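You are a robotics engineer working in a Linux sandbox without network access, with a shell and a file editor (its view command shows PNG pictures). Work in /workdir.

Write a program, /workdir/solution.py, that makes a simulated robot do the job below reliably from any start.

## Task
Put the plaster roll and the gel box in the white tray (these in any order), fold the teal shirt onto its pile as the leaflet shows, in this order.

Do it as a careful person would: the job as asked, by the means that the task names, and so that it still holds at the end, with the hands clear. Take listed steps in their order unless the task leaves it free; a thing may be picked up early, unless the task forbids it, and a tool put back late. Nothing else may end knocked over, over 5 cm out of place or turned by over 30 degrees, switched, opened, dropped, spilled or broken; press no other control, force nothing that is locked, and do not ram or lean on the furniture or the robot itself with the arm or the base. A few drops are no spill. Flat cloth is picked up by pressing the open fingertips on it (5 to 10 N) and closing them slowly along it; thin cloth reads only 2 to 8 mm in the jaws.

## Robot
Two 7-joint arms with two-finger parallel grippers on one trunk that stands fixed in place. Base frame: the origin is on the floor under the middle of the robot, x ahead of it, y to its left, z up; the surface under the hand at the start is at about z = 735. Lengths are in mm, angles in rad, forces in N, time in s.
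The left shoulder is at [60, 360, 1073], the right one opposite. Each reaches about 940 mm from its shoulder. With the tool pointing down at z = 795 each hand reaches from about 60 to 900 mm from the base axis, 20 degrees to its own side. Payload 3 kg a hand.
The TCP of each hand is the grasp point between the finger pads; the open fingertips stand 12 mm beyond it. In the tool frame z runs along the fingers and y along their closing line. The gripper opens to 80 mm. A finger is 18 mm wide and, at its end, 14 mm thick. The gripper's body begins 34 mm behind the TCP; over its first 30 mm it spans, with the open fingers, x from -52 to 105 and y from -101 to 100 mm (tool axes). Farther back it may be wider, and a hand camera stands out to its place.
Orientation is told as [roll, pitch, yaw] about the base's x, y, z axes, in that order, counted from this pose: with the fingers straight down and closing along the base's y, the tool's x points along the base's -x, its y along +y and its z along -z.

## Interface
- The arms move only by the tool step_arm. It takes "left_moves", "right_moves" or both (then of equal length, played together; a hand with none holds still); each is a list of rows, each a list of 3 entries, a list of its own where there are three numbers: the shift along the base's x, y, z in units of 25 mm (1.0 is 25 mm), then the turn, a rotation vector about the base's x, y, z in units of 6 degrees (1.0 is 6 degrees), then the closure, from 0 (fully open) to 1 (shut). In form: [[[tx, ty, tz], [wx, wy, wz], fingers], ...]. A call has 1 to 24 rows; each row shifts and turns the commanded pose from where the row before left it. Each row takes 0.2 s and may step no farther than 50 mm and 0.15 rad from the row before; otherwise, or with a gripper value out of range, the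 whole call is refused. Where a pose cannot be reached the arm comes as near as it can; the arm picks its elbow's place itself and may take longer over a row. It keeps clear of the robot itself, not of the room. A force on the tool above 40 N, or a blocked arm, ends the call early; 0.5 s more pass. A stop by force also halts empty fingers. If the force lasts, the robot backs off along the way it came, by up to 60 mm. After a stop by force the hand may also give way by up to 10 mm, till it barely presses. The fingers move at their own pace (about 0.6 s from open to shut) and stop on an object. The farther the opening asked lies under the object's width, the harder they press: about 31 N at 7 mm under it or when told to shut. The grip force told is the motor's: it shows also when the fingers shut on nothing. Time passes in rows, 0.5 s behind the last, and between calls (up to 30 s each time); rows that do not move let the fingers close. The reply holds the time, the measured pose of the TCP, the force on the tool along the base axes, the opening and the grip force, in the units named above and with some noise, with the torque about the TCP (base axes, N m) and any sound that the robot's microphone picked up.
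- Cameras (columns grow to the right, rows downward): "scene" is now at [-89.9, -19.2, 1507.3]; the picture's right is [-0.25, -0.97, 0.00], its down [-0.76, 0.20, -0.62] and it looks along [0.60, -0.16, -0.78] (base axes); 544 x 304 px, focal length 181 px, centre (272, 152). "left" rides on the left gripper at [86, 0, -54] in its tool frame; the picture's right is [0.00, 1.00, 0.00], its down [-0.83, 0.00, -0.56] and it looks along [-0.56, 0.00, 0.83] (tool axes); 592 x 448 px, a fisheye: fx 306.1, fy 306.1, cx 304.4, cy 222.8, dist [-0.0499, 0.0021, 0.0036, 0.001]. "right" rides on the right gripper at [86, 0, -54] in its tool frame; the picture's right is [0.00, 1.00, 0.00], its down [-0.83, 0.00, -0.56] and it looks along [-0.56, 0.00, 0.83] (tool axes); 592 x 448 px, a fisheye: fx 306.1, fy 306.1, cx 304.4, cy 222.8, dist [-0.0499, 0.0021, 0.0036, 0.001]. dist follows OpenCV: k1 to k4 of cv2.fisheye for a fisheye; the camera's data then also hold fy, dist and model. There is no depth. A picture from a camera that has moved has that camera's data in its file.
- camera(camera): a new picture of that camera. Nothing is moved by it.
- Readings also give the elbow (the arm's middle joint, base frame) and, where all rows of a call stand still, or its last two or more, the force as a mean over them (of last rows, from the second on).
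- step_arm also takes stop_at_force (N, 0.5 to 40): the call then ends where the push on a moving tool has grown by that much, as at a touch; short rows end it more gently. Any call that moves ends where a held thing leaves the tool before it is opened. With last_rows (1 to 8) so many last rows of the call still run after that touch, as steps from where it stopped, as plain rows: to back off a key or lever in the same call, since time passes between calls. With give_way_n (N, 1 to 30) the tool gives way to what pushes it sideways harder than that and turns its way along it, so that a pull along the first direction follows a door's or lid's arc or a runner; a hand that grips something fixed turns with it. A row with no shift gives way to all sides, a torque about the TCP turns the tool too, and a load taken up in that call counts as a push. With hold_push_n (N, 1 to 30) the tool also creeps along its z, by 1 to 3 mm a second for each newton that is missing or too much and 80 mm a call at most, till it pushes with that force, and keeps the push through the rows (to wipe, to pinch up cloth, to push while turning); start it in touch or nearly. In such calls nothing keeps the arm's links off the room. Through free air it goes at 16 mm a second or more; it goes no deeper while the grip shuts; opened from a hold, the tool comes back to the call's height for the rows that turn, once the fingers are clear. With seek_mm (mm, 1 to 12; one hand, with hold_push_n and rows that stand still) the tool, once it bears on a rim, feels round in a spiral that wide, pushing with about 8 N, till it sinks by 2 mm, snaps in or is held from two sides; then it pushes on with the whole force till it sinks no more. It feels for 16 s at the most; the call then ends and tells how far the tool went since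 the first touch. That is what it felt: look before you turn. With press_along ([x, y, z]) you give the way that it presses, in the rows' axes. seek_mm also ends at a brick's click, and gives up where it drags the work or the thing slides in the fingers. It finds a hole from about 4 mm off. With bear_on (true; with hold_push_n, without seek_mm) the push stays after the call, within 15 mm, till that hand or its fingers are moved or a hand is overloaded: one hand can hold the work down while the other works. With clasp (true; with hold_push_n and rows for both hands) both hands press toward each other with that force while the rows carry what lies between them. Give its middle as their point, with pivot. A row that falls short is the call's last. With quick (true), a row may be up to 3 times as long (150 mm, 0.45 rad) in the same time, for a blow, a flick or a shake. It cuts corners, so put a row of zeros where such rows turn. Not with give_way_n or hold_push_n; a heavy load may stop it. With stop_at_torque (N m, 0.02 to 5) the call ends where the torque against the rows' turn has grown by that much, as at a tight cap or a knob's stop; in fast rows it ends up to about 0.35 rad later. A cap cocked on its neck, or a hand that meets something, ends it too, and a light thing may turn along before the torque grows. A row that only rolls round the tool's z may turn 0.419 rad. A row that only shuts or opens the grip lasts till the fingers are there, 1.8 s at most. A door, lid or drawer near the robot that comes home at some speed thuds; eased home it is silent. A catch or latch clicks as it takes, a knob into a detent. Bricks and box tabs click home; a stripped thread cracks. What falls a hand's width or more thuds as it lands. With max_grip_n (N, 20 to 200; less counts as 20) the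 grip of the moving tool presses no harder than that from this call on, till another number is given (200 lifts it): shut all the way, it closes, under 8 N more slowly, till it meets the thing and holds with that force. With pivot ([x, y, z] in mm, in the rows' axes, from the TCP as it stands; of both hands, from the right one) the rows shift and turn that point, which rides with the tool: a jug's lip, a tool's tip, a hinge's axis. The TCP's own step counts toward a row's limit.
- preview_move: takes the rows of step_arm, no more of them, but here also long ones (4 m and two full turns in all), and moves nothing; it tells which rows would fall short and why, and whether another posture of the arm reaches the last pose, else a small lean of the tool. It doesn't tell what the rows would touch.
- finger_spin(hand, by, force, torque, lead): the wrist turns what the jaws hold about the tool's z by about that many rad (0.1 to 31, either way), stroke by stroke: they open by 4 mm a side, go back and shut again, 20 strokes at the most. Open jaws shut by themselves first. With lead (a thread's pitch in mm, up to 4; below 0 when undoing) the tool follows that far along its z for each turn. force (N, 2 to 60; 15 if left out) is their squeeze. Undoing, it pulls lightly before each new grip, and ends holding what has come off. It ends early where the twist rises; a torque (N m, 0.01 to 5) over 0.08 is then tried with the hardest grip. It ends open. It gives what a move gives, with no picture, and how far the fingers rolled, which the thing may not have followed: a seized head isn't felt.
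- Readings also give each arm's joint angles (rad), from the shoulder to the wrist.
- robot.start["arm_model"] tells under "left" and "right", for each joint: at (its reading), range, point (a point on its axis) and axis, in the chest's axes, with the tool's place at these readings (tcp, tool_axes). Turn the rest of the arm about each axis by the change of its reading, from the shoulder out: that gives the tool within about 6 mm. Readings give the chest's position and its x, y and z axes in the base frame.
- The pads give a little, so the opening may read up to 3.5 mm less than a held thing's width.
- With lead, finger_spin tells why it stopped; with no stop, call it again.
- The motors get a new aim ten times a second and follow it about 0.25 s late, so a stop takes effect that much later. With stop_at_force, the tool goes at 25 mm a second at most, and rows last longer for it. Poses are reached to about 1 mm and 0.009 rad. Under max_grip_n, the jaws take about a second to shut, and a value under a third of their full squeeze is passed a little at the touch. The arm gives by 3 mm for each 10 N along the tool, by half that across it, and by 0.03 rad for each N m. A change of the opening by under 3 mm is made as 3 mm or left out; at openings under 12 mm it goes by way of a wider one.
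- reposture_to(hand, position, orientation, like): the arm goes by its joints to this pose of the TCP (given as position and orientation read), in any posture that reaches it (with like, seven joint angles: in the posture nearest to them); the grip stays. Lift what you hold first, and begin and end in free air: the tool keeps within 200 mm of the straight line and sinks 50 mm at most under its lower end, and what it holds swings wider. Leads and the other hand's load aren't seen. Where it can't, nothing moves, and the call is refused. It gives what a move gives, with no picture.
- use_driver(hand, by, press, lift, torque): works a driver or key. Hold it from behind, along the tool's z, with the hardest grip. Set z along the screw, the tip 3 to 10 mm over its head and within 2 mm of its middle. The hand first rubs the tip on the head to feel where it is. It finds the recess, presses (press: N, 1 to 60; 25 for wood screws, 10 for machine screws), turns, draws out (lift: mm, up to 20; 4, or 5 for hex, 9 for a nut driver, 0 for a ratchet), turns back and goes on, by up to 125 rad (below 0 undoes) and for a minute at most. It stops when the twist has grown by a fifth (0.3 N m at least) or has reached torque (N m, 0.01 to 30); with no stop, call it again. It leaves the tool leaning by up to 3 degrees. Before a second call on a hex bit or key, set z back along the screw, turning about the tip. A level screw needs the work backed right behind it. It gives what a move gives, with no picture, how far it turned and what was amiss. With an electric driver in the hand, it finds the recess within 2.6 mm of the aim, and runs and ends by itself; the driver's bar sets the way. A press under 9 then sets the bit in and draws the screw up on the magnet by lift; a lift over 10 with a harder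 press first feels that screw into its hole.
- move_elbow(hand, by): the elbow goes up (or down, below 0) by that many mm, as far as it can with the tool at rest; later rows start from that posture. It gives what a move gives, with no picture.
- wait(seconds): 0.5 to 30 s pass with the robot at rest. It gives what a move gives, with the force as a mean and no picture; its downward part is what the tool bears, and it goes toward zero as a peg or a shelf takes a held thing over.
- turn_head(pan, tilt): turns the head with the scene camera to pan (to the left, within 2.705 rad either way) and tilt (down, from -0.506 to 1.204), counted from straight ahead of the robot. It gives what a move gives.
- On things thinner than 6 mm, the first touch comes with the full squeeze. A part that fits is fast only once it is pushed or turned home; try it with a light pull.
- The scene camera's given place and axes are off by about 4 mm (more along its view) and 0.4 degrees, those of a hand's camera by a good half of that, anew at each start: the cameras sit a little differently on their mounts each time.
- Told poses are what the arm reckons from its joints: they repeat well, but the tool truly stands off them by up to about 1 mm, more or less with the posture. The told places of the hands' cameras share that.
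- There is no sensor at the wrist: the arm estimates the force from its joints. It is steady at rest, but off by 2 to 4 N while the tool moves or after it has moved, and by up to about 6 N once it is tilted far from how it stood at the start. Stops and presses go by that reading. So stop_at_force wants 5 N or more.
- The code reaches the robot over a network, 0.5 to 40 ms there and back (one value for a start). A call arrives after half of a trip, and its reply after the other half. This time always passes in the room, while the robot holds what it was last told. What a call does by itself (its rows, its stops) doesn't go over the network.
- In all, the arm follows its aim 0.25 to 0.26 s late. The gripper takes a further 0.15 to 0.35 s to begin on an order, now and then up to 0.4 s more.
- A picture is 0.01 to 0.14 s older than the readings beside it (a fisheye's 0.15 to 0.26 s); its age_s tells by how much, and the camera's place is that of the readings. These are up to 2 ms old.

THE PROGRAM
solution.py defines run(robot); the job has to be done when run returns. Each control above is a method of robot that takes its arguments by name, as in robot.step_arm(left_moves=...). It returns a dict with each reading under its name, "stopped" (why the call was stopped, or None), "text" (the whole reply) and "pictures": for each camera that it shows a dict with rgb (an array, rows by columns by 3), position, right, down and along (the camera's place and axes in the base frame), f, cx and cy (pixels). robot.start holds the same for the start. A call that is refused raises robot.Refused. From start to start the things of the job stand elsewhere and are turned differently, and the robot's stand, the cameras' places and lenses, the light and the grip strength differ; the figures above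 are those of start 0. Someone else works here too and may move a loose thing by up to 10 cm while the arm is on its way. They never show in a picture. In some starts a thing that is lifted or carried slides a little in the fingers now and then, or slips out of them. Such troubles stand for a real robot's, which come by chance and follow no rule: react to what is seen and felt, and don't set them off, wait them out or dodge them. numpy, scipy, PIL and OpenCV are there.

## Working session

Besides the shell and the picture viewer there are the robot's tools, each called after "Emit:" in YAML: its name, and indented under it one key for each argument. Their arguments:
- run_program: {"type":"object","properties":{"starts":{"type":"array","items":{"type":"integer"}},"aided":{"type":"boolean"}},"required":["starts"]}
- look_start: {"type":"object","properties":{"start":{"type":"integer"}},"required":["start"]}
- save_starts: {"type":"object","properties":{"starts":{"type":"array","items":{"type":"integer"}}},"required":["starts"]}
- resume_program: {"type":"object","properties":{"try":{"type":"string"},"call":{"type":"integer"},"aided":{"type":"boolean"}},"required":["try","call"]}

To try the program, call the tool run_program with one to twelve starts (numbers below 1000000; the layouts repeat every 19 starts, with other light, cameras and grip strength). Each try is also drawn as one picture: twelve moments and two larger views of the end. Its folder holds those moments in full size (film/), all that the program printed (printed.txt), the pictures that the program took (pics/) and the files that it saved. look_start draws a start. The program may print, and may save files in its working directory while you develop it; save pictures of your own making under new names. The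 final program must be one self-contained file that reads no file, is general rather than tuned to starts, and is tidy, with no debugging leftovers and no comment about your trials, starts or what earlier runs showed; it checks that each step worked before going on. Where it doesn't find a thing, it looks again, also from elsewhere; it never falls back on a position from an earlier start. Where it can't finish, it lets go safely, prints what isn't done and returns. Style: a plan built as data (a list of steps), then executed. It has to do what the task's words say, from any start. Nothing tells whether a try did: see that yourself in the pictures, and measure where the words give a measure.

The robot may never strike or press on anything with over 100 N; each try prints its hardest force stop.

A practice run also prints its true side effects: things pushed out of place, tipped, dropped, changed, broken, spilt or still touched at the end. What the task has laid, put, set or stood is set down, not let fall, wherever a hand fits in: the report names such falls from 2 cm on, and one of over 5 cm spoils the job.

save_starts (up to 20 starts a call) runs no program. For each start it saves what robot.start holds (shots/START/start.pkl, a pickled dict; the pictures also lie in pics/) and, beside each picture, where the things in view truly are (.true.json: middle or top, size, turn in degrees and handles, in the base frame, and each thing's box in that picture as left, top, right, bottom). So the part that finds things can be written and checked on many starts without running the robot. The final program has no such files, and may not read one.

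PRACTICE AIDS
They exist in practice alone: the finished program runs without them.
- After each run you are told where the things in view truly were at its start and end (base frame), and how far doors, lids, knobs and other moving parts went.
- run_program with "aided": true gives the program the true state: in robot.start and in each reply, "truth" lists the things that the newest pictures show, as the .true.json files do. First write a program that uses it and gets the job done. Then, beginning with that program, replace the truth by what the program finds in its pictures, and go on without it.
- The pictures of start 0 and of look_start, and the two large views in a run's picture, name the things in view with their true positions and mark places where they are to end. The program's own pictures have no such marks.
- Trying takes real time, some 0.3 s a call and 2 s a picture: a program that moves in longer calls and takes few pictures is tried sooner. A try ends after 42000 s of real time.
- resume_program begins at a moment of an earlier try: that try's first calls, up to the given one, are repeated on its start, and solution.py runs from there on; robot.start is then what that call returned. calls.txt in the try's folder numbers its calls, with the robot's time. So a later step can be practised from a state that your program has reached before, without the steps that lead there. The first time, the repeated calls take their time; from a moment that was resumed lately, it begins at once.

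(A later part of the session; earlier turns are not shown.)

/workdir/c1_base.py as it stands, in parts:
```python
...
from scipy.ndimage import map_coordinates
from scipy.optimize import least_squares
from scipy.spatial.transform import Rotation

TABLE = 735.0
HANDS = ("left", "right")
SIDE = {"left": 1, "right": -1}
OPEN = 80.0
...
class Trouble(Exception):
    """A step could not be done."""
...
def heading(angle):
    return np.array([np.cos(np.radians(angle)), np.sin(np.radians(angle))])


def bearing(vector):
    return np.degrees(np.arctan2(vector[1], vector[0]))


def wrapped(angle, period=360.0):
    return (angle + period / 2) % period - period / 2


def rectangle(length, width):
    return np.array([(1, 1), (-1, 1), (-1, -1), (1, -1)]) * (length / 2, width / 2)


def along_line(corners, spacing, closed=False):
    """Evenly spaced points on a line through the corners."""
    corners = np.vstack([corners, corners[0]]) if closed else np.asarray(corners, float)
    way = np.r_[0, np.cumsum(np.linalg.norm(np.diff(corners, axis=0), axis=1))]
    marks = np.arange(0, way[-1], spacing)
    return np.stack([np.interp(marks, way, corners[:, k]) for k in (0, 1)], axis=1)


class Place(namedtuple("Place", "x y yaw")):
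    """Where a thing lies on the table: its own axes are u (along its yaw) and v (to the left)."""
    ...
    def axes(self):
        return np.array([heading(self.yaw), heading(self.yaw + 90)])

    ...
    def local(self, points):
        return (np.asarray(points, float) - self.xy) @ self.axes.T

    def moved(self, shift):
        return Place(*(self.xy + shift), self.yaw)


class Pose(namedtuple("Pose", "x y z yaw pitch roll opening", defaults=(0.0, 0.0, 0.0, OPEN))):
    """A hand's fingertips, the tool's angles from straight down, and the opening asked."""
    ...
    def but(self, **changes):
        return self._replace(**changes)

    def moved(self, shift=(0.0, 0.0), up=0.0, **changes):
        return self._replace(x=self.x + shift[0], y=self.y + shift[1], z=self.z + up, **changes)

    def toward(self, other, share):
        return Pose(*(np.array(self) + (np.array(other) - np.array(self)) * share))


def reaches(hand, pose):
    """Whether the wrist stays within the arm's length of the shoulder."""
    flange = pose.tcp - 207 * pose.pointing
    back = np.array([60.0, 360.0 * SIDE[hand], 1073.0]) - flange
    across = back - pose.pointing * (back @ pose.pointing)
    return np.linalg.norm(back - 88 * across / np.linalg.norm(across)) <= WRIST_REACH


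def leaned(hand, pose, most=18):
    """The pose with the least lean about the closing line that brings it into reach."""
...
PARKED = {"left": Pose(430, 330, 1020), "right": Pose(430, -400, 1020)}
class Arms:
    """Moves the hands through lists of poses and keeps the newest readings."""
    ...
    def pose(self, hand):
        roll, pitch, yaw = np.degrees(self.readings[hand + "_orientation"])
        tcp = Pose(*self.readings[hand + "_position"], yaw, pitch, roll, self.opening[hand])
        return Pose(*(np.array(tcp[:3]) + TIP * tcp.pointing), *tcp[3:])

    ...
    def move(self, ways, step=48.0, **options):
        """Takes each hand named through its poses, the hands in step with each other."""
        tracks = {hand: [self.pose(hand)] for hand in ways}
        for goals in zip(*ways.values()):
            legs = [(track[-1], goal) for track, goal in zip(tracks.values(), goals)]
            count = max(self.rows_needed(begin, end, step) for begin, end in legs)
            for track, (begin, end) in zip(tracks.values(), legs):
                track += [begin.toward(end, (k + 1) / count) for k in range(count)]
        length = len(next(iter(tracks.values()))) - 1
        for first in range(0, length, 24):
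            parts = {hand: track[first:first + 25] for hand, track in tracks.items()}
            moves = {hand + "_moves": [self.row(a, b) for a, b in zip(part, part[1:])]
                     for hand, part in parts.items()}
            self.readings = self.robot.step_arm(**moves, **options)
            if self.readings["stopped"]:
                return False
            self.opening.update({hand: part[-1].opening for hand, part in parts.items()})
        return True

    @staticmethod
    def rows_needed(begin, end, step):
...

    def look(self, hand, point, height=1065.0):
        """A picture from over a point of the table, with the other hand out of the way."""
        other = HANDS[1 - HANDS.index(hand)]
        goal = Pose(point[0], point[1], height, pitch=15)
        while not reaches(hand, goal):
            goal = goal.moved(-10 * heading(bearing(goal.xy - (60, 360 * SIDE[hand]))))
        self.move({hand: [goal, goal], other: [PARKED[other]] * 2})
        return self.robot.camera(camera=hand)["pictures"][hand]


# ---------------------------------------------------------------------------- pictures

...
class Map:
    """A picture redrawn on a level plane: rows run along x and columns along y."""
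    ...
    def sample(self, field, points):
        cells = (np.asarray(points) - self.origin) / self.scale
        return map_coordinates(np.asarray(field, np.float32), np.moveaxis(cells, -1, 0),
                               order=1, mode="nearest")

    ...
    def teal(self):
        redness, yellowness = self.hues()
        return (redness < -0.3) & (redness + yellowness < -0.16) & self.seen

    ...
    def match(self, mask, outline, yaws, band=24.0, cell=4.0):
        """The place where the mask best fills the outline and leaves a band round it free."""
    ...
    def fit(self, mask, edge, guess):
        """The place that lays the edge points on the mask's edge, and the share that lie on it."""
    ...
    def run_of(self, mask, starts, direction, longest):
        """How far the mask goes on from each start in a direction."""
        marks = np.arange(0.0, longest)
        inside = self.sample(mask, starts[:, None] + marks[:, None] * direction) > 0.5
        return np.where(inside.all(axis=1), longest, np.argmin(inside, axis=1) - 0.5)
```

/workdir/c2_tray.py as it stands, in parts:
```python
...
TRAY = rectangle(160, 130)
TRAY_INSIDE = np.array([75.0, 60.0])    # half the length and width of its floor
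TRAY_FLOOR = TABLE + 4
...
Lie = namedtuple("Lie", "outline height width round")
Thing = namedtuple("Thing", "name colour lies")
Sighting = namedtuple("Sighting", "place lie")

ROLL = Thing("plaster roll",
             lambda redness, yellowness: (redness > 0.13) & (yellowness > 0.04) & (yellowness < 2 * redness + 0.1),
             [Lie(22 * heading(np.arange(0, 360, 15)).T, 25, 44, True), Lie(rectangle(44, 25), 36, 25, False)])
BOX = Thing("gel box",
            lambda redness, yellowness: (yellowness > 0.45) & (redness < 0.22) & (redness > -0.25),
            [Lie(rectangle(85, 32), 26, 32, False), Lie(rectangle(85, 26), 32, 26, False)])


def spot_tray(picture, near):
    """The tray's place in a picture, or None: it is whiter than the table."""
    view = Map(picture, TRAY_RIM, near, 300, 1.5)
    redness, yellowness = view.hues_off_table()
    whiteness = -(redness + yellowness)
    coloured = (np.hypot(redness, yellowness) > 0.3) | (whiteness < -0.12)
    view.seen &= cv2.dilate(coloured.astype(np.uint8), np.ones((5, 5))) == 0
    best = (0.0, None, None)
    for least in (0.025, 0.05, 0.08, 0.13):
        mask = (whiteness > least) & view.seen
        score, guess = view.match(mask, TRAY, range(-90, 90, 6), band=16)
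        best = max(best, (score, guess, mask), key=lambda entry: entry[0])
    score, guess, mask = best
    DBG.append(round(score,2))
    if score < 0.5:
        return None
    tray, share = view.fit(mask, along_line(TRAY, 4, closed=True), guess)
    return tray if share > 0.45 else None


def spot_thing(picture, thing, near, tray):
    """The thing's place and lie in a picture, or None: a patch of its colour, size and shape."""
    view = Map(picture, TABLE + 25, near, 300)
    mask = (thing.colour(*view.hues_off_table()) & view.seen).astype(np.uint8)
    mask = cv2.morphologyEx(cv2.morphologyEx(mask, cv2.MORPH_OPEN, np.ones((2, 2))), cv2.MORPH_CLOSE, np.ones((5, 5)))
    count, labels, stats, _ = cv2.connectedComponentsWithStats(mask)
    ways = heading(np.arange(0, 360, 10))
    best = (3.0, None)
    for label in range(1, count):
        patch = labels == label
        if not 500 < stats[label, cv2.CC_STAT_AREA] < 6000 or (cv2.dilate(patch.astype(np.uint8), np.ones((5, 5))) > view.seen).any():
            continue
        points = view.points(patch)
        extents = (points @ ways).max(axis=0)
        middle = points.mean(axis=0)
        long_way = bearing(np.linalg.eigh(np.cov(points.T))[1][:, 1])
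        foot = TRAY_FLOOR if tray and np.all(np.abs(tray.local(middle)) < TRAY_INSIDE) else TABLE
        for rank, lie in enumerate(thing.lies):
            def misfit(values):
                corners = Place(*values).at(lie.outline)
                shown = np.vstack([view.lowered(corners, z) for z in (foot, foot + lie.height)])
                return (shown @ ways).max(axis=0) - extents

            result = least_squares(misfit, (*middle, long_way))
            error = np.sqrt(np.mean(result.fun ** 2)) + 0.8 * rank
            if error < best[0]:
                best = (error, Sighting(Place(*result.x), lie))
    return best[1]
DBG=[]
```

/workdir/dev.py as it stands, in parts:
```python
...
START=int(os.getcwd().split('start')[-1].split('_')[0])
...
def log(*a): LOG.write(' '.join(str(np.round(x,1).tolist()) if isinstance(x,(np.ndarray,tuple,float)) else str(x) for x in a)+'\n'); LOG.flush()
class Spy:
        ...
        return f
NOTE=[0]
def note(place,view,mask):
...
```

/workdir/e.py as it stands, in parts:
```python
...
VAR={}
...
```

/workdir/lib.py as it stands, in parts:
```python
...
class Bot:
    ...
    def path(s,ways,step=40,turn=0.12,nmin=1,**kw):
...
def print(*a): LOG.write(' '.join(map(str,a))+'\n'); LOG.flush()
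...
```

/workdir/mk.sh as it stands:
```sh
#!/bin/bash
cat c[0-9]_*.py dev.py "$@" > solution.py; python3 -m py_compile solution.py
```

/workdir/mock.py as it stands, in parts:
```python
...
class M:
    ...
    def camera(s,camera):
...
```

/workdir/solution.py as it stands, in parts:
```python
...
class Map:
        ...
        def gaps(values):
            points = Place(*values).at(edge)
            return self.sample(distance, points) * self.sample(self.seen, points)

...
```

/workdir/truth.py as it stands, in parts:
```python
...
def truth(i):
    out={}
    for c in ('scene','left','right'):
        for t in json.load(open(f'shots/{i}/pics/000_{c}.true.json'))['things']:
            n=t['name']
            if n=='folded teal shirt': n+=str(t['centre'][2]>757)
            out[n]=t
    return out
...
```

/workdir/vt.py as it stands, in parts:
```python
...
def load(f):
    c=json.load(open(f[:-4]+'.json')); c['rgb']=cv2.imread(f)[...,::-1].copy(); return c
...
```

View /workdir/v/a.png

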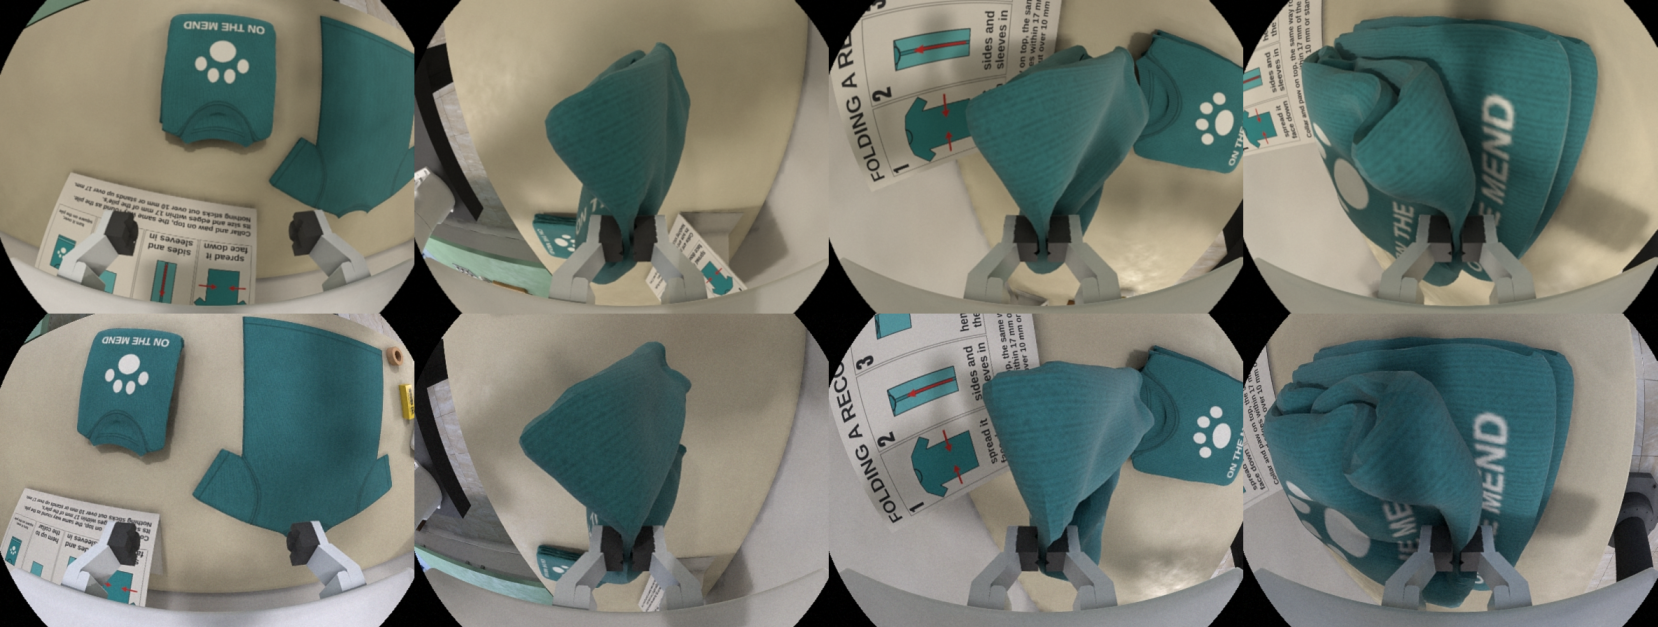

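```bash
cd /workdir && cp c3_cloth.py old_c3_run9.txt && python3 - <<'E'
import re
s=open('c1_base.py').read()
s=s.replace("from scipy.optimize import least_squares\n","from scipy.optimize import least_squares\nfrom scipy.spatial.distance import cdist\n")
s=s.replace('''            if self.readings["stopped"]:
                return False
            self.opening.update({hand: part[-1].opening for hand, part in parts.items()})
''','''            self.opening.update({hand: part[-1].opening for hand, part in parts.items()})
            if self.readings["stopped"]:
                return False
''')
a=s.index("    def look(self, hand, point")
b=s.index("# ---------------------------------------------------------------------------- pictures")
s=s[:a]+'''    def travel(self, ways):
        """A move through free air, which has to arrive."""
        if not self.move(ways):
            raise Trouble("an arm was held up: " + self.readings["stopped"])

    def rise(self, hands=HANDS, height=880.0):
        """Lifts the hands straight up, clear of all that stands on the table."""
        low = {hand: [self.pose(hand).but(z=height)] for hand in hands if self.pose(hand).z < height - 5}
        if low:
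            self.move(low)

    def park(self, hands=HANDS):
        self.rise()
        away = {hand: [PARKED[hand]] for hand in hands
                if np.abs(np.subtract(self.pose(hand), PARKED[hand])).max() > 8}
        if away:
            self.travel(away)

    def picture(self, hand):
        return self.robot.camera(camera=hand)["pictures"][hand]

    def look(self, hand, point, height=1065.0):
        """A picture from over a point of the table, with the other hand out of the way."""
        self.park([other for other in HANDS if other != hand])
        goal = Pose(point[0], point[1], height, pitch=15)
        while not reaches(hand, goal):
            goal = goal.moved(-10 * heading(bearing(goal.xy - (60, 360 * SIDE[hand]))))
        self.travel({hand: [goal, goal]})
        return self.picture(hand)


'''+s[b:]
open('c1_base.py','w').write(s)

s=open('c2_tray.py').read()
s=s.replace("\nDBG=[]","").replace("    DBG.append(round(score,2))\n","")
s=s.replace("def spot_tray(picture, near):","def spot_tray(picture, near, likeness):").replace("if score < 0.5:","if score < likeness:")
s=s.replace('Thing = namedtuple("Thing", "name colour lies")','Thing = namedtuple("Thing", "name slot colour lies")')
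s=s.replace('ROLL = Thing("plaster roll",\n','ROLL = Thing("plaster roll", (40, 0),\n').replace('BOX = Thing("gel box",\n','BOX = Thing("gel box", (-30, 0),\n')
s=s.replace("def spot_thing(picture, thing, near, tray):","def spot_thing(picture, thing, near, tray, slack=3.0):").replace("best = (3.0, None)","best = (slack, None)")
s=s.replace("foot = TRAY_FLOOR if tray and np.all(np.abs(tray.local(middle)) < TRAY_INSIDE) else TABLE","foot = TRAY_FLOOR if tray and in_tray(tray, [middle]) else TABLE")
s=s.replace('''def spot_tray(''','''THINGS = (ROLL, BOX)
LOOKOUTS = ((545, 130), (470, 0), (640, 130), (480, 270), (640, -60), (540, -250), (420, 130))


def in_tray(tray, points):
    return bool(np.all(np.abs(tray.local(points)) < TRAY_INSIDE + 5))


def spot_tray(''').replace("False)])\n\n\nTHINGS","False)])\nTHINGS")
s=s.rstrip()+'''


def survey_things(job, wanted):
    """Looks from one place after another till the tray and the wanted thing have been seen."""
    tray, sightings = None, {}
    for count, point in enumerate(LOOKOUTS * 2):
        picture = job.arms.look("left", point, 1065 if count < len(LOOKOUTS) else 990)
        near = np.add(point, (40, 0))
        tray = tray or spot_tray(picture, near, 0.55 if job.tray else 0.75 - 0.015 * count)
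        for thing in THINGS:
            sighting = spot_thing(picture, thing, near, tray, 3.0 + 0.3 * count)
            if sighting:
                sightings.setdefault(thing.name, sighting)
        if tray and wanted.name in sightings:
            job.tray = tray
            return sightings
    raise Trouble(f"the {wanted.name if tray else 'tray'} was not found")


def covered_by(sighting):
    """Points all over the patch of table that a thing covers."""
    rim = along_line(sighting.lie.outline, 4, closed=True)
    return sighting.place.at(np.vstack([rim * share for share in (1.0, 0.7, 0.35)]))


def finger_prints(lie):
    """Points round the two fingers as they stand open beside a thing."""
    return along_line(rectangle(18, lie.width + 38), 4, closed=True)


def free_slot(tray, thing, lie, taken):
    """A place in the tray with room for the thing and the fingers, near its usual one."""
    footprint = np.vstack([covered_by(Sighting(Place(0, 0, 0), lie)), finger_prints(lie)])
    usual_yaw = 0 if lie.round else 90

    def merit(slot):
        points = slot.at(footprint)
        room = min(10, (TRAY_INSIDE - np.abs(points)).min(), cdist(tray.at(points), taken).min())
        return room - np.linalg.norm(slot.xy - thing.slot) / 50 - 0.5 * (slot.yaw != usual_yaw)

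    slot = max((Place(u, v, yaw) for u in range(-50, 51, 10) for v in range(-30, 31, 10) for yaw in (0, 90)), key=merit)
    return Place(*tray.at(slot.xy), tray.yaw + slot.yaw)


def grasp_of(hand, sighting, obstacles):
    """The pose that takes a thing by its width, with the fingers clear of its neighbours."""
    place, lie = sighting

    def merit(yaw):
        return min(25, cdist(Place(*place.xy, yaw).at(finger_prints(lie)), obstacles).min()) - abs(yaw) / 20

    yaw = max(range(-90, 91, 10), key=merit) if lie.round else wrapped(place.yaw, 180)
    return leaned(hand, Pose(*place.xy, TABLE + 10, yaw, opening=lie.width + 20))


def pick_up(job, hand, thing, sighting, obstacles):
    """Looks at the thing from close by, then grips it.  Gives how it lies, or None if it was missed."""
    arms = job.arms
    arms.park([other for other in HANDS if other != hand])
    for _ in range(4):
        grasp = grasp_of(hand, sighting, obstacles)
        arms.travel({hand: [leaned(hand, grasp.but(z=850))] * 2})
        closer = spot_thing(arms.picture(hand), thing, grasp.xy, job.tray, 5.0)
        if closer is None:
            return None
        off, sighting = np.linalg.norm(closer.place.xy - grasp.xy), closer
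        if off < 10:
            break
    grasp = grasp_of(hand, sighting, obstacles)
    arms.travel({hand: [grasp.but(z=TABLE + 50)]})
    if not arms.move({hand: [grasp]}, stop_at_force=10):
        return None
    arms.move({hand: [grasp.but(opening=0)]}, max_grip_n=20)
    return sighting.lie if abs(arms.width(hand) - sighting.lie.width) < 9 else None


def open_on(arms, hand, width):
    """Opens the fingers a little wider than what they hold, and sees that they have."""
    for extra in (10, 14, 20):
        arms.move({hand: [arms.pose(hand).but(opening=min(OPEN, width + extra))]}, max_grip_n=200)
        if arms.width(hand) > width + 5:
            return


def carry(arms, hand, slot):
    """Takes the held thing just over the tray's rim to the slot and lowers it till it touches."""
    begin, width = arms.pose(hand), arms.width(hand)
    end = leaned(hand, Pose(*slot.xy, begin.z + TRAY_FLOOR - TABLE - 1, 70 + wrapped(slot.yaw - 70, 180), opening=0))
    lifted = begin.moved(up=42)
    over = end.but(z=lifted.z)
    arrived = arms.move({hand: [lifted, lifted.but(yaw=end.yaw, pitch=end.pitch), over]}, step=35)
    if arms.width(hand) < width - 8:
        return
    if arrived:
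        arms.move({hand: [end]}, stop_at_force=8)
    if arms.pose(hand).z > end.z + 12:
        arms.move({hand: [arms.pose(hand).but(z=lifted.z), lifted]}, step=35)
        arms.move({hand: [begin]}, stop_at_force=8)


def put_in_tray(job, thing):
    """Moves the thing into the tray, and again from wherever it lies till it is seen in there."""
    arms = job.arms
    for _ in range(7):
        sightings = survey_things(job, thing)
        sighting = sightings.pop(thing.name)
        if in_tray(job.tray, covered_by(sighting)):
            return
        rim = job.tray.at(along_line(TRAY, 4, closed=True))
        obstacles = np.vstack([rim, *map(covered_by, sightings.values())])
        hand = "left" if reaches("left", grasp_of("left", sighting, obstacles)) else "right"
        lie = pick_up(job, hand, thing, sighting, obstacles)
        if lie:
            carry(arms, hand, free_slot(job.tray, thing, lie, obstacles))
        open_on(arms, hand, max(arms.width(hand), sighting.lie.width))
        arms.rise()
    raise Trouble(f"the {thing.name} would not go into the tray")
'''
open('c2_tray.py','w').write(s)
E
cat > c3_cloth.py <<'E'

# ---------------------------------------------------------------------------- finding the shirts

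# Half of the spread shirt's outline, from the middle of the hem: u to the collar, v sideways.
HALF_SHIRT = np.array([(0, 0), (0, 165), (260, 165), (247, 203), (337, 257), (405, 135),
                       (435, 60), (447, 53), (434, 28), (430, 0)], float)
SHIRT_MIDDLE = (220, 0)
FOLD_LINE = 93.0                # half the width of a folded shirt
FOLDED_LENGTH = 229.0
STATIONS = np.arange(10, 401, 10)
CLOTH = TABLE + 5               # the plane in which the shirt's outline is read

# The pad and the four toes of the print, from the middle of a folded shirt.
PAW = np.array([(-46, -0.7), (-23.3, -33.4), (-5.7, -12.9), (-6, 12.4), (-24.1, 32.2)])
PILE_PRINT = TABLE + 31
PILE_TOP = TABLE + 42

Sight = namedtuple("Sight", "place view mask")


def half_shirt(side):
    return HALF_SHIRT * (1, side)


def shirt_outline(folded):
    """The shirt's outline with the sides named folded in."""
    outline = np.vstack([half_shirt(1), half_shirt(-1)[-2:0:-1]])
    for side in folded:
        outer = side * outline[:, 1] > FOLD_LINE
        outline[outer] = np.c_[np.where(outline[outer, 0] > 0, 421, 0), np.full(outer.sum(), side * FOLD_LINE)]
    return outline


def find_shirt(job, folded, edge):
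    """Finds the shirt, by the middle of its hem, from the part of its edge whose shape is known."""
    near = job.shirt.at(SHIRT_MIDDLE) if job.shirt else np.array([620.0, -200.0])
    for shift in ((0, 0), (0, 0), (-60, 120), (-60, -120), (-120, 0)):
        view = Map(job.arms.look("right", near + shift + (15, 0)), CLOTH, near, 450)
        mask = view.teal()
        score, guess = max((view.match(mask, shirt_outline(sides), np.arange(-40, 41, 5))
                            for sides in (folded, folded[:-1])), key=lambda entry: entry[0])
        if score < 0.5:
            continue
        shirt, share = max((view.fit(mask, edge, start) for start in (guess, job.shirt or guess)),
                           key=lambda entry: entry[1])
        middle = shirt.at(SHIRT_MIDDLE)
        if share > 0.55 and np.linalg.norm(middle - near) < 130:
            job.shirt = shirt
            job.note(shirt, view, mask)
            return Sight(shirt, view, mask)
        near = guess.at(SHIRT_MIDDLE)
    raise Trouble("the shirt was not found")


def side_edge(sight, side, stations):
    """How far the cloth reaches to one side of the shirt's middle at these distances from the hem."""
    starts = sight.place.at([(u, side * 30) for u in stations])
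    return 30 + sight.view.run_of(sight.mask, starts, side * sight.place.axes[1], 240)


def unmoved(arms, sight):
    """Whether the cloth under the right hand still lies as it was seen."""
    view = Map(arms.picture("right"), sight.view.z, arms.pose("right").xy, 90, 2.0)
    points = view.points(view.seen)
    changed = (sight.view.sample(sight.mask, points) > 0.5) != view.teal()[view.seen]
    job_log("changed", round(float(np.mean(changed * sight.view.sample(sight.view.seen, points))), 2))
    return np.mean(changed * sight.view.sample(sight.view.seen, points)) < 0.12


def spot_paw(picture, near):
    """The place of the folded shirt that shows its paw and the height of that print, or None."""
    view = Map(picture, PILE_PRINT, near, 300)
    _, _, stats, centres = cv2.connectedComponentsWithStats((~view.teal()).astype(np.uint8), connectivity=4)
    areas, centres = stats[:, cv2.CC_STAT_AREA], centres[:, ::-1] * view.scale + view.origin
    blobs = centres[(areas > 150) & (areas < 2600)]
    model = (PAW - PAW.mean(axis=0)) @ (1, 1j)
    best = (3.0, None)
    for pad in centres[(areas > 800) & (areas < 2600)]:
        for yaw in range(0, 360, 10):
            shown = blobs[cdist(Place(*pad, yaw).at(PAW - PAW[0]), blobs).argmin(axis=1)]
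            middle = shown.mean(axis=0)
            factor = np.vdot(model, (shown - middle) @ (1, 1j)) / np.vdot(model, model)
            error = np.sqrt(np.mean(np.abs((shown - middle) @ (1, 1j) - factor * model) ** 2))
            if error < best[0] and 0.85 < abs(factor) < 1.35:
                paw = Place(*(view.camera[:2] + (middle - view.camera[:2]) / abs(factor)), np.angle(factor, deg=True))
                height = view.camera[2] - (view.camera[2] - PILE_PRINT) / abs(factor)
                best = (error, (Place(*paw.at(-PAW.mean(axis=0)), paw.yaw), height))
    return best[1]


def find_paw(job, near):
    """The uppermost shirt of the pile and the height of its print, seen from straight above."""
    for shift in ((0, 0), (0, 0), (-70, -130), (-70, 130), (60, 0), (-120, 0)):
        found = spot_paw(job.arms.look("right", near + shift + (30, 0), 1010), near + shift)
        if found and np.linalg.norm(found[0].xy - near) < 50:
            return found
        near = found[0].xy if found else near
    return None


def find_packet(job):
    """The middle of the shirt that lies folded on the table."""
    near = job.shirt.at((330, 0))
    outline = rectangle(215, 2 * FOLD_LINE)
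    for shift in ((30, 0), (30, 0), (-40, 80), (-40, -80)):
        view = Map(job.arms.look("right", near + shift, 1010), TABLE + 12, near, 250)
        mask = view.teal()
        score, guess = view.match(mask, outline, job.shirt.yaw + np.arange(-20, 21, 5))
        if score > 0.6 and np.linalg.norm(guess.xy - near) < 70:
            packet, _ = view.fit(mask, along_line(outline, 5, closed=True), guess)
            job.note(packet, view, mask)
            return Sight(packet, view, mask)
        near = guess.xy if score > 0.6 else near
    raise Trouble("the folded shirt was not found")


# ---------------------------------------------------------------------------- handling cloth

K = dict(depth=28, cuff=(292, 230), cuff_pull=-24, hem_pull=5, release="B", hem_v=14, hem_depth=38, hem_land=425,
         end_depth=36, lay_roll=35, lay_from=125, lay_to=-113, lay_z=796, lay_top=970, bulge=1.5)

# An edge of the cloth, the way into the cloth, the tool's angles, and how much cloth to gather.
Grip = namedtuple("Grip", "edge inward yaw pitch depth")


def pinch_start(hand, grip, z):
    """The open hand with one fingertip just off the edge and the other on the cloth."""
    inner = Pose(*(grip.edge + grip.inward * grip.depth), z, grip.yaw, grip.pitch, opening=grip.depth + 4)
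    return leaned(hand, inner).moved(-grip.inward * inner.opening / 2)


def hover(arms, grips):
    arms.park([hand for hand in HANDS if hand not in grips])
    arms.travel({hand: [pinch_start(hand, grip, 880)] * 2 for hand, grip in grips.items()})


def pinch(arms, grips, z):
    """Presses the open fingertips on edges of the cloth and gathers the edges between them."""
    for _ in range(4):
        starts = {hand: pinch_start(hand, grip, z) for hand, grip in grips.items()}
        arms.move({hand: [start.moved(up=35), start] for hand, start in starts.items()})
        strokes = {hand: [start] * 3 + [start.moved(grips[hand].inward * grips[hand].depth * np.clip(k - 1, 0, 8) / 16,
                                                    opening=start.opening * max(0, 1 - k / 8)) for k in range(1, 11)]
                   for hand, start in starts.items()}
        arms.move(strokes, hold_push_n=7, press_along=[0, 0, -1])
        grips = {hand: grip._replace(edge=grip.edge + 4 * grip.inward) for hand, grip in grips.items()
                 if not holds_cloth(arms, hand)}
        if not grips:
            return True
        arms.move({hand: [arms.pose(hand).moved(up=35)] for hand in grips})
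    return False


def holds_cloth(arms, hand):
    return arms.width(hand) > 1.2


def swing(begin, end, steps):
    """Poses on an arch that keeps the flap hanging slack over its fold."""
    apex = 0.425 * np.linalg.norm(end.xy - begin.xy)
    poses = []
    for k in range(1, steps + 1):
        share = k / steps if 2 * k <= steps else (1 - np.cos(np.pi * k / steps)) / 2
        off = abs(2 * share - 1)
        rise = 1 - off ** 1.3 if 2 * k <= steps else np.sqrt(1 - off ** 2)
        poses.append(begin.toward(end, share).moved(up=apex * rise))
    return poses


def release_way(here, onward):
    """Poses that open the fingers and stroke the gathered edge flat as they leave it."""
    rows = {"B": ((12, 0, 0), (26, 0, 1), (40, 0, 2), (40, 10, 4), (40, 22, 6), (40, 34, 9), (40, 40, 50)),
            "D": ((12, 0, 0), (26, 0, 0), (40, 0, 0), (40, 10, 0), (40, 22, 1), (40, 34, 2), (40, 46, 5), (40, 48, 50)),
            "E": ((12, 0, 0), (26, 0, 1), (40, 0, 2), (40, 4, 8), (40, 12, 18), (40, 20, 50))}[K["release"]]
    return [here.moved(onward * (opening / 2 - 2 + stroke), up, opening=opening) for opening, stroke, up in rows]


def fold_over(arms, grips, shift, landings, onward, steps):
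    """Draws the pinched shirt along by the shift, swings the pinched edge over and lets it go."""
    ways = {}
    for hand, grip in grips.items():
        held = arms.pose(hand).moved(3 * grip.inward, 6)
        drawn = leaned(hand, held.moved(shift))
        drag = [held.toward(drawn, share) for share in np.linspace(0, 1, 2 + int(np.linalg.norm(shift) / 30))]
        ways[hand] = drag + [leaned(hand, pose) for pose in swing(drawn, landings[hand], steps)]
    arrived = arms.move(ways) and all(holds_cloth(arms, hand) for hand in grips)
    arms.move({hand: [leaned(hand, pose) for pose in release_way(arms.pose(hand), onward[hand])] for hand in grips})
    arms.move({hand: [arms.pose(hand).moved((-30, 40 * SIDE[hand]), 90)] for hand in grips})
    arms.park()
    return arrived


def drop_pinch(arms):
    arms.move({hand: [arms.pose(hand).but(opening=40)] for hand in HANDS})
    arms.park()


# ---------------------------------------------------------------------------- the side folds

CUFF_SLANT = 31.0
HEM_CORNER = (22, 165)
LOOSE = 35.0                    # cloth this far beyond its fold line has not been folded in


def side_grips(sight, side):
    """Grips on what lies beyond the fold line: the near hand takes the sleeve and the other the hem."""
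    shirt, grips = sight.place, {}
    parts = ((K["cuff"], CUFF_SLANT, 0, STATIONS[STATIONS > 230]), (HEM_CORNER, 0, -15, STATIONS[STATIONS < 130]))
    for hand, (point, slant, pitch, stations) in zip(HANDS[::side], parts):
        reach = side_edge(sight, side, stations)
        if reach.max() < FOLD_LINE + LOOSE:
            continue
        if abs(side_edge(sight, side, [point[0]])[0] - point[1]) > 12:
            point, slant = (max(20, stations[reach.argmax()]), reach.max()), 0
        yaw = shirt.yaw + side * slant
        grips[hand] = Grip(shirt.at(np.multiply(point, (1, side))), -side * heading(yaw + 90), yaw, pitch, K["depth"])
    return grips


def side_landings(shirt, side, grips, shift):
    """Where the hands come down: their grips mirrored in the fold line of the shifted shirt."""
    landings = {}
    for hand, grip in grips.items():
        sleeve = SIDE[hand] == side
        u, v = shirt.local(grip.edge + grip.inward * grip.depth)
        spot = shirt.at((u, side * (2 * FOLD_LINE - (K["cuff_pull"] if sleeve else K["hem_pull"])) - v)) + shift
        z = TABLE + 11 + (4 if sleeve and side < 0 else 0)
        landings[hand] = Pose(*spot, z, 2 * shirt.yaw - grip.yaw, grip.pitch, opening=0)
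    return landings


def shift_into_reach(job, grips):
    """How far to draw the spread shirt to the left so that the left hand reaches its part of both folds."""
    shirt = job.shirt
    room = shirt.local(job.tray.at(TRAY))[:, 1].min() - 175
    for leftward in np.arange(15, max(16, min(room, 170)), 5):
        shift = np.array([-min(30, leftward / 2), leftward])
        corner = Pose(*(shirt.at(np.multiply(HEM_CORNER, (1, -1))) + shift - (0, 15)), TABLE, pitch=-15)
        landings = side_landings(shirt, 1, grips, shift - (0, 35))
        if reaches("left", corner) and all(reaches(hand, leaned(hand, pose, 14)) for hand, pose in landings.items()):
            break
    return shift


def fold_side(job, side):
    """Folds one side with its sleeve in, till nothing of it lies beyond the fold line."""
    arms = job.arms
    folded = [1] if side < 0 else []
    edge = job.edge if folded else along_line(half_shirt(-1), 6)
    for attempt in range(5):
        sight = find_shirt(job, folded, edge)
        grips = side_grips(sight, side)
        if not grips:
            straight = np.c_[STATIONS, side * side_edge(sight, side, STATIONS)]
            ends = along_line(HALF_SHIRT[:2] * 0.4, 6), along_line(HALF_SHIRT[6:], 6)
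            job.edge = np.vstack([straight, *ends, *(part * (1, -1) for part in ends)])
            return
        hover(arms, grips)
        if "right" in grips and not unmoved(arms, sight) and attempt < 2:
            continue
        if not pinch(arms, grips, TABLE + 7):
            drop_pinch(arms)
            continue
        shift = side * 15 * sight.place.axes[1] * (len(grips) == 2)
        if side > 0 and len(grips) == 2:
            shift = shift_into_reach(job, grips)
        landings = side_landings(sight.place, side, grips, shift)
        onward = {hand: -side * heading(pose.yaw + 90) for hand, pose in landings.items()}
        fold_over(arms, grips, shift, {hand: leaned(hand, pose) for hand, pose in landings.items()}, onward, 10)
        job.shirt, folded = sight.place.moved(shift), [1, -1] if side < 0 else [1]
    raise Trouble("a side of the shirt would not stay folded in")


# ---------------------------------------------------------------------------- the hem

def fold_hem(job):
    """Both hands take the corners of the hem and lay them on the shoulders."""
    arms = job.arms
    for attempt in range(4):
        sight = find_shirt(job, [1, -1], job.edge)
        shirt, forward = sight.place, sight.place.axes[0]
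        corners = {side: np.median(side_edge(sight, side, range(15, 46, 5))) for side in (1, -1)}
        shoulders = {side: np.median(side_edge(sight, side, range(360, 401, 5))) for side in (1, -1)}
        drift = (shoulders[1] - shoulders[-1] - corners[1] + corners[-1]) / 2
        grips, landings = {}, {}
        for hand, side in SIDE.items():
            v, yaw = side * (corners[side] - K["hem_v"]), shirt.yaw - side * 90
            hem = 40 - np.median(sight.view.run_of(sight.mask, shirt.at([(40, v + k) for k in (-6, 0, 6)]), -forward, 80))
            grips[hand] = Grip(shirt.at((hem, v)), forward, yaw, -14, K["hem_depth"])
            landings[hand] = Pose(*shirt.at((K["hem_land"] - K["hem_depth"], v + drift)), TABLE + 17, yaw, -14, opening=0)
        for back in range(20, 201, 10):
            if all(reaches(hand, pose.moved((60 - back) * forward)) for hand, pose in landings.items()):
                break
        shift = -back * forward
        hover(arms, grips)
        if not unmoved(arms, sight) and attempt < 2:
            continue
        if not pinch(arms, grips, TABLE + 11):
            drop_pinch(arms)
            continue
        job.shirt = shirt.moved(shift)
        landings = {hand: pose.moved(shift) for hand, pose in landings.items()}
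        if not fold_over(arms, grips, shift, landings, dict.fromkeys(HANDS, forward), 16):
            job_log("! hem lost")
        return
    raise Trouble("the hem could not be picked up")


# ---------------------------------------------------------------------------- onto the pile

def find_pile(job):
    found = find_paw(job, job.pile.xy if job.pile else np.array([560.0, -600.0]))
    if not found:
        raise Trouble("the pile was not found")
    job.pile = found[0]
    job_log("pile", tuple(found[0]), found[1])


def lay_on_pile(job):
    """Lets the hanging shirt down on the pile, collar first, and draws the hand back from it."""
    arms, pile = job.arms, job.pile
    over = Pose(*pile.at((K["lay_from"] + 15, 0)), 1000, pile.yaw + 90, 0, -20, 0)
    arms.travel({"right": [over] * 3})
    found = spot_paw(arms.picture("right"), pile.xy)
    job_log("over", found and (*found[0], found[1]))
    if found and np.linalg.norm(found[0].xy - pile.xy) > 15:
        pile = job.pile = found[0]
    top = Pose(*pile.at((K["lay_from"], 0)), K["lay_top"], pile.yaw + 90, 0, -20, 0)
    end = Pose(*pile.at((K["lay_to"], 0)), K["lay_z"], pile.yaw + 90, 0, -K["lay_roll"], 0)
    shares = np.linspace(0, 1, 15)
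    arms.move({"right": [top.toward(end, share).but(z=top.z + (end.z - top.z) * share ** K["bulge"]) for share in shares]})
    job.peek()
    back = -pile.axes[0]
    arms.move({"right": [end.moved(back * way, up, opening=opening) for opening, way, up in
                         ((12, 3, 2), (24, 8, 5), (24, 14, 6), (24, 28, 8), (24, 45, 14), (24, 60, 100))]})


def turn_onto_pile(job):
    """Lifts the folded shirt by its fold, turns it over and lays it on the pile."""
    arms = job.arms
    for attempt in range(4):
        sight = find_packet(job)
        packet, forward = sight.place, sight.place.axes[0]
        back = np.median(sight.view.run_of(sight.mask, packet.at([(0, v) for v in range(-20, 21, 5)]), -forward, 200))
        grips = {"right": Grip(packet.at((-back, 0)), forward, packet.yaw - 90, 0, K["end_depth"])}
        hover(arms, grips)
        if not unmoved(arms, sight) and attempt < 2:
            continue
        if not pinch(arms, grips, TABLE + 16):
            drop_pinch(arms)
            continue
        held = arms.pose("right")
        way = [held.moved(3 * forward, 10), held.moved(90 * forward, 150), held.moved(150 * forward).but(z=1000)]
        if not arms.move({"right": [leaned("right", pose) for pose in way]}, step=30) or not holds_cloth(arms, "right"):
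            drop_pinch(arms)
            continue
        lay_on_pile(job)
        return
    raise Trouble("the folded shirt could not be lifted")


def check_pile(job):
    """The print on top has to be higher than the pile's was, and in line with it."""
    found = find_paw(job, job.pile.xy)
    job_log("top", found and (*job.pile.local(found[0].xy), wrapped(found[0].yaw - job.pile.yaw), found[1]))
    if not found or found[1] < PILE_PRINT + 15:
        raise Trouble("the shirt does not show its print on top of the pile")
    if np.abs(job.pile.local(found[0].xy)).max() > 25 or abs(wrapped(found[0].yaw - job.pile.yaw)) > 12:
        raise Trouble("the shirt does not lie square on the pile")
E
cat > c4_plan.py <<'E'

# ---------------------------------------------------------------------------- the plan

Step = namedtuple("Step", "words action arguments", defaults=((),))

PLAN = [
    Step("put the plaster roll in the tray", put_in_tray, (ROLL,)),
    Step("put the gel box in the tray", put_in_tray, (BOX,)),
    Step("see that the plaster roll is still in the tray", put_in_tray, (ROLL,)),
    Step("fold the shirt's left side and sleeve in", fold_side, (1,)),
    Step("fold the shirt's right side and sleeve in", fold_side, (-1,)),
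    Step("fold the hem up to the collar", fold_hem),
    Step("find the pile", find_pile),
    Step("turn the shirt over onto the pile", turn_onto_pile),
    Step("see that the shirt lies square on the pile", check_pile),
]


class Job:
    """The arms, and where things were last seen."""

    def __init__(self, robot):
        self.arms = Arms(robot)
        self.tray = self.shirt = self.pile = None
        self.edge = None        # the part of the shirt's outline that the next fold leaves as it is


def withdraw(arms):
    """Sets down what a hand still holds, lets go of it and lifts both hands clear."""
    for hand in HANDS:
        if arms.opening[hand] == 0 and holds_cloth(arms, hand):
            arms.move({hand: [arms.pose(hand).but(z=TABLE + 10)]}, stop_at_force=8)
            open_on(arms, hand, arms.width(hand) + 15)
    arms.rise(height=950)


def run(robot):
    job = Job(robot)
    for number, step in enumerate(PLAN):
        try:
            step.action(job, *step.arguments)
        except (Trouble, robot.Refused) as trouble:
            print(f"Stopped: {trouble}.")
            print("Not done:", "; ".join(rest.words for rest in PLAN[number:]))
            break
    else:
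        print("The roll and the box are in the tray, and the shirt lies folded on its pile.")
    withdraw(job.arms)
E
python3 - <<'E'
s=open('/workdir/dev.py').read()
a=s.index("NOTE=[0]")
s=s[:a]+'''NOTE=[0]; job_log=log; LAST=[None]
def note(place,view,mask):
    sig=(len(view.rgb),round(view.sample(mask,view.points(mask)).size/1500))
    if sig==LAST[0]: return
    LAST[0]=sig
    NOTE[0]+=1; im=np.clip(view.rgb,0,255).astype(np.uint8).copy(); c=place.at((220,0)) if len(im)>600 else place.xy
    r,q=((c-view.origin)/view.scale).astype(int); h=270 if len(im)>600 else 170
    im=np.pad(im,((h,h),(h,h),(0,0)))[r:r+2*h,q:q+2*h]; cv2.imwrite(f'o{NOTE[0]}.png' if len(view.rgb)>600 else f'p{NOTE[0]}.png',im[::-1,::-1,::-1])
    S=Sight(place,view,mask)
    if len(view.rgb)>600: log('P',tuple(place),'L',side_edge(S,1,(20,120,220,320,400)).astype(int),'R',side_edge(S,-1,(20,120,220,320,400)).astype(int))
    else:
        p=place.local(view.points(mask)); p=p[(abs(p)<150).all(1)]; log('P',tuple(place),'ext',np.percentile(p,[.2,99.8],axis=0).T.round())
_run=run
def run(robot):
    robot=Spy(robot); K.update(VAR.get(START,{})); log('#',VAR.get(START))
    Job.note=staticmethod(note); Job.peek=lambda s:(robot.camera(camera='scene'),robot.camera(camera='right'))
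    jobs=[]; init=Job.__init__
    def keep(s,r): init(s,r); jobs.append(s)
    Job.__init__=keep
    _run(robot); job=jobs[0]; arms=job.arms
    json.dump(robot.truth,open('truth.json','w'))
    if job.pile:
        p=job.pile; view=Map(arms.look('right',p.xy+(30,0),1010),795,p.xy,250); LAST[0]=None; note(p,view,view.teal())
        log('T',robot.truth.get('pile'),robot.truth.get('teal shirt'))
        for n,(at,yaw,pit) in enumerate((((-20,210),-90,-45),((-170,0),0,-35))):
            g=Pose(*p.at(at),880 if n else 830,p.yaw+yaw,pit)
            arms.move({'right':[g.but(z=980),g,g]}); im=arms.picture('right')['rgb']; cv2.imwrite(f'q{n}.png',im[::-1,::-1,::-1]); arms.rise(height=980)
'''
open('/workdir/dev.py','w').write(s)
E
```

```text
(no output)
```

```bash
cd /workdir && cat > mock.py <<'E'
# dry run with synthetic pictures: catches crashes, refused rows, reach and arm clearance
import sys,os,pickle,numpy as np,json,copy,cv2
from scipy.spatial.transform import Rotation as Rot
sys.path.insert(0,'/workdir'); os.chdir('/workdir'); from truth import truth; from clr import gap
class Refused(Exception): pass
R0=np.diag([-1.,1,-1])
class M:
    Refused=Refused
    def __init__(s,i):
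        s.start=pickle.load(open(f'/workdir/shots/{i}/start.pkl','rb')); T=TR[i]; s.r=copy.deepcopy(s.start); s.n=0; P=G['Place']
        sh=T['teal shirt']; s.hem=np.array([sh['own_corners'][0][0],sh['centre'][1]]); s.held=None; s.gaps={}; s.far={}; s.pics=0
        pl=lambda t,a=0:P(*t['centre'][:2],t['yaw']+a)
        s.tray=pl(T['white tray'],90); s.th={'r':pl(T['plaster roll']),'b':pl(T['gel box'])}
        p=T.get('folded teal shirtTrue'); s.pile=pl(p,90) if p else P(s.hem[0]+130,s.hem[1]-390,5)
        s.cur={}
    def pose(s,p,R):
        a=R.as_euler('xyz',degrees=True); q=G['Pose'](*p,a[2],a[1],a[0]); return G['Pose'](*(p+12*q.pointing),*q[3:])
    def step_arm(s,**k):
        json.dumps(k); hs=[h for h in('left','right') if h+'_moves' in k]; n=len(k[hs[0]+'_moves']); assert 1<=n<=24 and all(len(k[h+'_moves'])==n for h in hs)
        st={h:[np.array(s.r[h+'_position']),Rot.from_euler('xyz',s.r[h+'_orientation'])] for h in('left','right')}
        for j in range(n):
            for h in hs:
                d,w,g=k[h+'_moves'][j]
                assert np.linalg.norm(d)*25<=50.001 and np.linalg.norm(w)*np.radians(6)<=.15 and 0<=g<=1,(d,w,g)
                st[h]=[st[h][0]+np.array(d)*25,Rot.from_rotvec(np.array(w)*np.radians(6))*st[h][1]]; q=s.pose(*st[h])
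                G['WRIST_REACH']+=6; ok=G['reaches'](h,q); G['WRIST_REACH']-=6
                if not ok: s.far[(s.n,h[0])]=np.round(q[:6]).astype(int).tolist()
                s.r[h+'_width']=max(4,80*(1-g))
            l,r=(s.pose(*st[h]) for h in('left','right'))
            if np.linalg.norm(l.xy-r.xy)<420 and j%2: s.gaps[s.n]=min(s.gaps.get(s.n,999),gap(l,r))
        for h in hs: s.r[h+'_position']=st[h][0].tolist(); s.r[h+'_orientation']=st[h][1].as_euler('xyz').tolist()
        l=s.pose(*st['left'])
        if k.get('max_grip_n')==20: n_=min(s.th,key=lambda n:np.linalg.norm(s.th[n].xy-l.xy)); assert np.linalg.norm(s.th[n_].xy-l.xy)<6; s.held=(n_,s.th[n_].yaw-l.yaw)
        if k.get('max_grip_n')==200 and s.held: s.th[s.held[0]]=G['Place'](*l.xy,l.yaw+s.held[1]); s.held=None
        if s.held: s.r['left_width']={'r':45,'b':31}[s.held[0]]
        if 'hold_push_n' in k: s.n+=1
        s.r['clock']+=.2*n+.5
        return dict(s.r)
    def camera(s,camera):
        c=dict(s.start['pictures'][camera]); s.pics+=1
        if camera!='scene':
            R=Rot.from_euler('xyz',s.r[camera+'_orientation']).as_matrix()@R0
            c.update(position=np.array(s.r[camera+'_position'])+R@[86,0,-54],right=R@[0,1,0],down=R@[-.827,0,-.562],along=R@[-.562,0,.827])
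            im=np.zeros((448,592,3),np.uint8)+np.uint8([200,190,170]); rect=G['rectangle']
            def px(P,z):
                P=G['along_line'](P,5,True); u,v=G['project'](c,np.c_[P,P[:,0]*0+z]); return (np.c_[u,v]*8).round().astype(np.int32)
            def poly(P,z,col): cv2.fillPoly(im,[px(P,z)],col,shift=3)
            teal=(60,140,140)
            if s.n<3: poly(G['shirt_outline']([1,-1][:s.n])+s.hem,740,teal)
            elif s.n==3: poly(rect(222,186)+s.hem+(335,0),745,teal)
            z=766 if s.n<4 or s.r['right_width']<10 else 800; poly(s.pile.at(rect(229,189)),z,teal)
            for p,r in zip(G['PAW'],(20,11,11,11,11)): poly(s.pile.at(p+r*G['heading'](np.arange(0,360,20)).T),z,(230,230,230))
            poly(s.tray.at(G['TRAY']),765,(235,235,235))
            for n,t,col in(('r',G['ROLL'],(220,165,130)),('b',G['BOX'],(220,200,30))):
                L=t.lies[0]; f=739 if G['in_tray'](s.tray,[s.th[n].xy]) else 735; o=s.th[n].at(L.outline)
                cv2.fillPoly(im,[cv2.convexHull(np.vstack([px(o,f),px(o,f+L.height)]))],col,shift=3)
            c['rgb']=im
        return {'pictures':{camera:c}}
    def __getattr__(s,n): return lambda **k: dict(s.r)
TR={i:truth(i) for i in range(19)}
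for k in map(int,sys.argv[1:]):
    d=f'/tmp/mock/x_start{k}'; os.makedirs(d,exist_ok=True); os.chdir(d)
    G={}; exec(compile(open('/workdir/solution.py').read(),'solution.py','exec'),G); m=M(k%19); fo=G['fold_over']; sh=[]
    def hook(arms,grips,shift,*a,**kw): r=fo(arms,grips,shift,*a,**kw); m.hem=m.hem+shift; sh.append(np.round(shift).astype(int).tolist()); return r
    G['fold_over']=hook; G['print']=lambda *a:print(*a) if 'The roll' not in a[0] else 0
    G['run'](m); print(k,'%.0fs'%m.r['clock'],m.n,m.pics,sh,m.gaps,m.far or '')
E
echo "VAR={}" > e.py && ./mk.sh e.py && time python3 mock.py 0 1 2 3 8 9 13 15 16 18
```

```text
0 135s 4 26 [[-30, 65], [0, -15], [-100, 0]] {0: 67, 1: 29, 2: 51, 3: 107} 
1 137s 4 26 [[-30, 165], [0, -15], [-100, 0]] {0: 53, 1: 29, 2: 51, 3: 108} 
2 133s 4 26 [[-8, 15], [0, -15], [-70, 0]] {0: 70, 1: 37, 2: 61, 3: 107} 
3 135s 4 26 [[-30, 125], [0, -15], [-120, 0]] {0: 55, 1: 26, 2: 30, 3: 107} 
8 134s 4 26 [[-30, 60], [0, -15], [-80, 0]] {0: 67, 1: 35, 2: 62, 3: 108} 
9 136s 4 26 [[-30, 165], [0, -15], [-100, 0]] {0: 53, 1: 28, 2: 50, 3: 108} 
13 135s 4 26 [[-8, 15], [0, -15], [-50, 0]] {0: 70, 1: 48, 2: 64, 3: 108} 
15 133s 4 26 [[-18, 35], [0, -15], [-100, 0]] {0: 70, 1: 29, 2: 47, 3: 107} 
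16 133s 4 26 [[-30, 110], [0, -15], [-80, 0]] {0: 59, 1: 35, 2: 62, 3: 108} 
18 138s 4 26 [[-30, 115], [0, -15], [-130, 0]] {0: 55, 1: 23, 2: 29, 3: 107} 
real	0m47.700s
user	0m42.991s
sys	0m3.593s
```

```bash
cd /workdir && sed -i 's/(HEM_CORNER, 0, -15, STATIONS/(HEM_CORNER, 0, -18, STATIONS/; s/TABLE, pitch=-15)/TABLE, pitch=-18)/' c3_cloth.py && cat > e.py <<'E'
VAR={}
for i,s in enumerate([39,40,41,42,43,44,46,47,48,50,54,56]):
    VAR[s]=dict(release='BDE'[i%3],cuff=((292,230),(310,241))[i%2],lay_roll=(35,20)[i//2%2],bulge=(1.6,1.1)[i//6],end_depth=(36,46)[i//3%2])
E
./mk.sh e.py && python3 mock.py 39 41 43 56
```

```text
39 137s 4 26 [[-30, 165], [0, -15], [-100, 0]] {0: 54, 1: 38, 2: 62, 3: 108} 
41 134s 4 26 [[-30, 125], [0, -15], [-120, 0]] {0: 57, 1: 33, 2: 34, 3: 107} 
43 136s 4 26 [[-30, 130], [0, -15], [-120, 0]] {0: 57, 1: 35, 2: 38, 3: 107} 
56 137s 4 26 [[-30, 115], [0, -15], [-130, 0]] {0: 68, 1: 33, 2: 27, 3: 107} 
```

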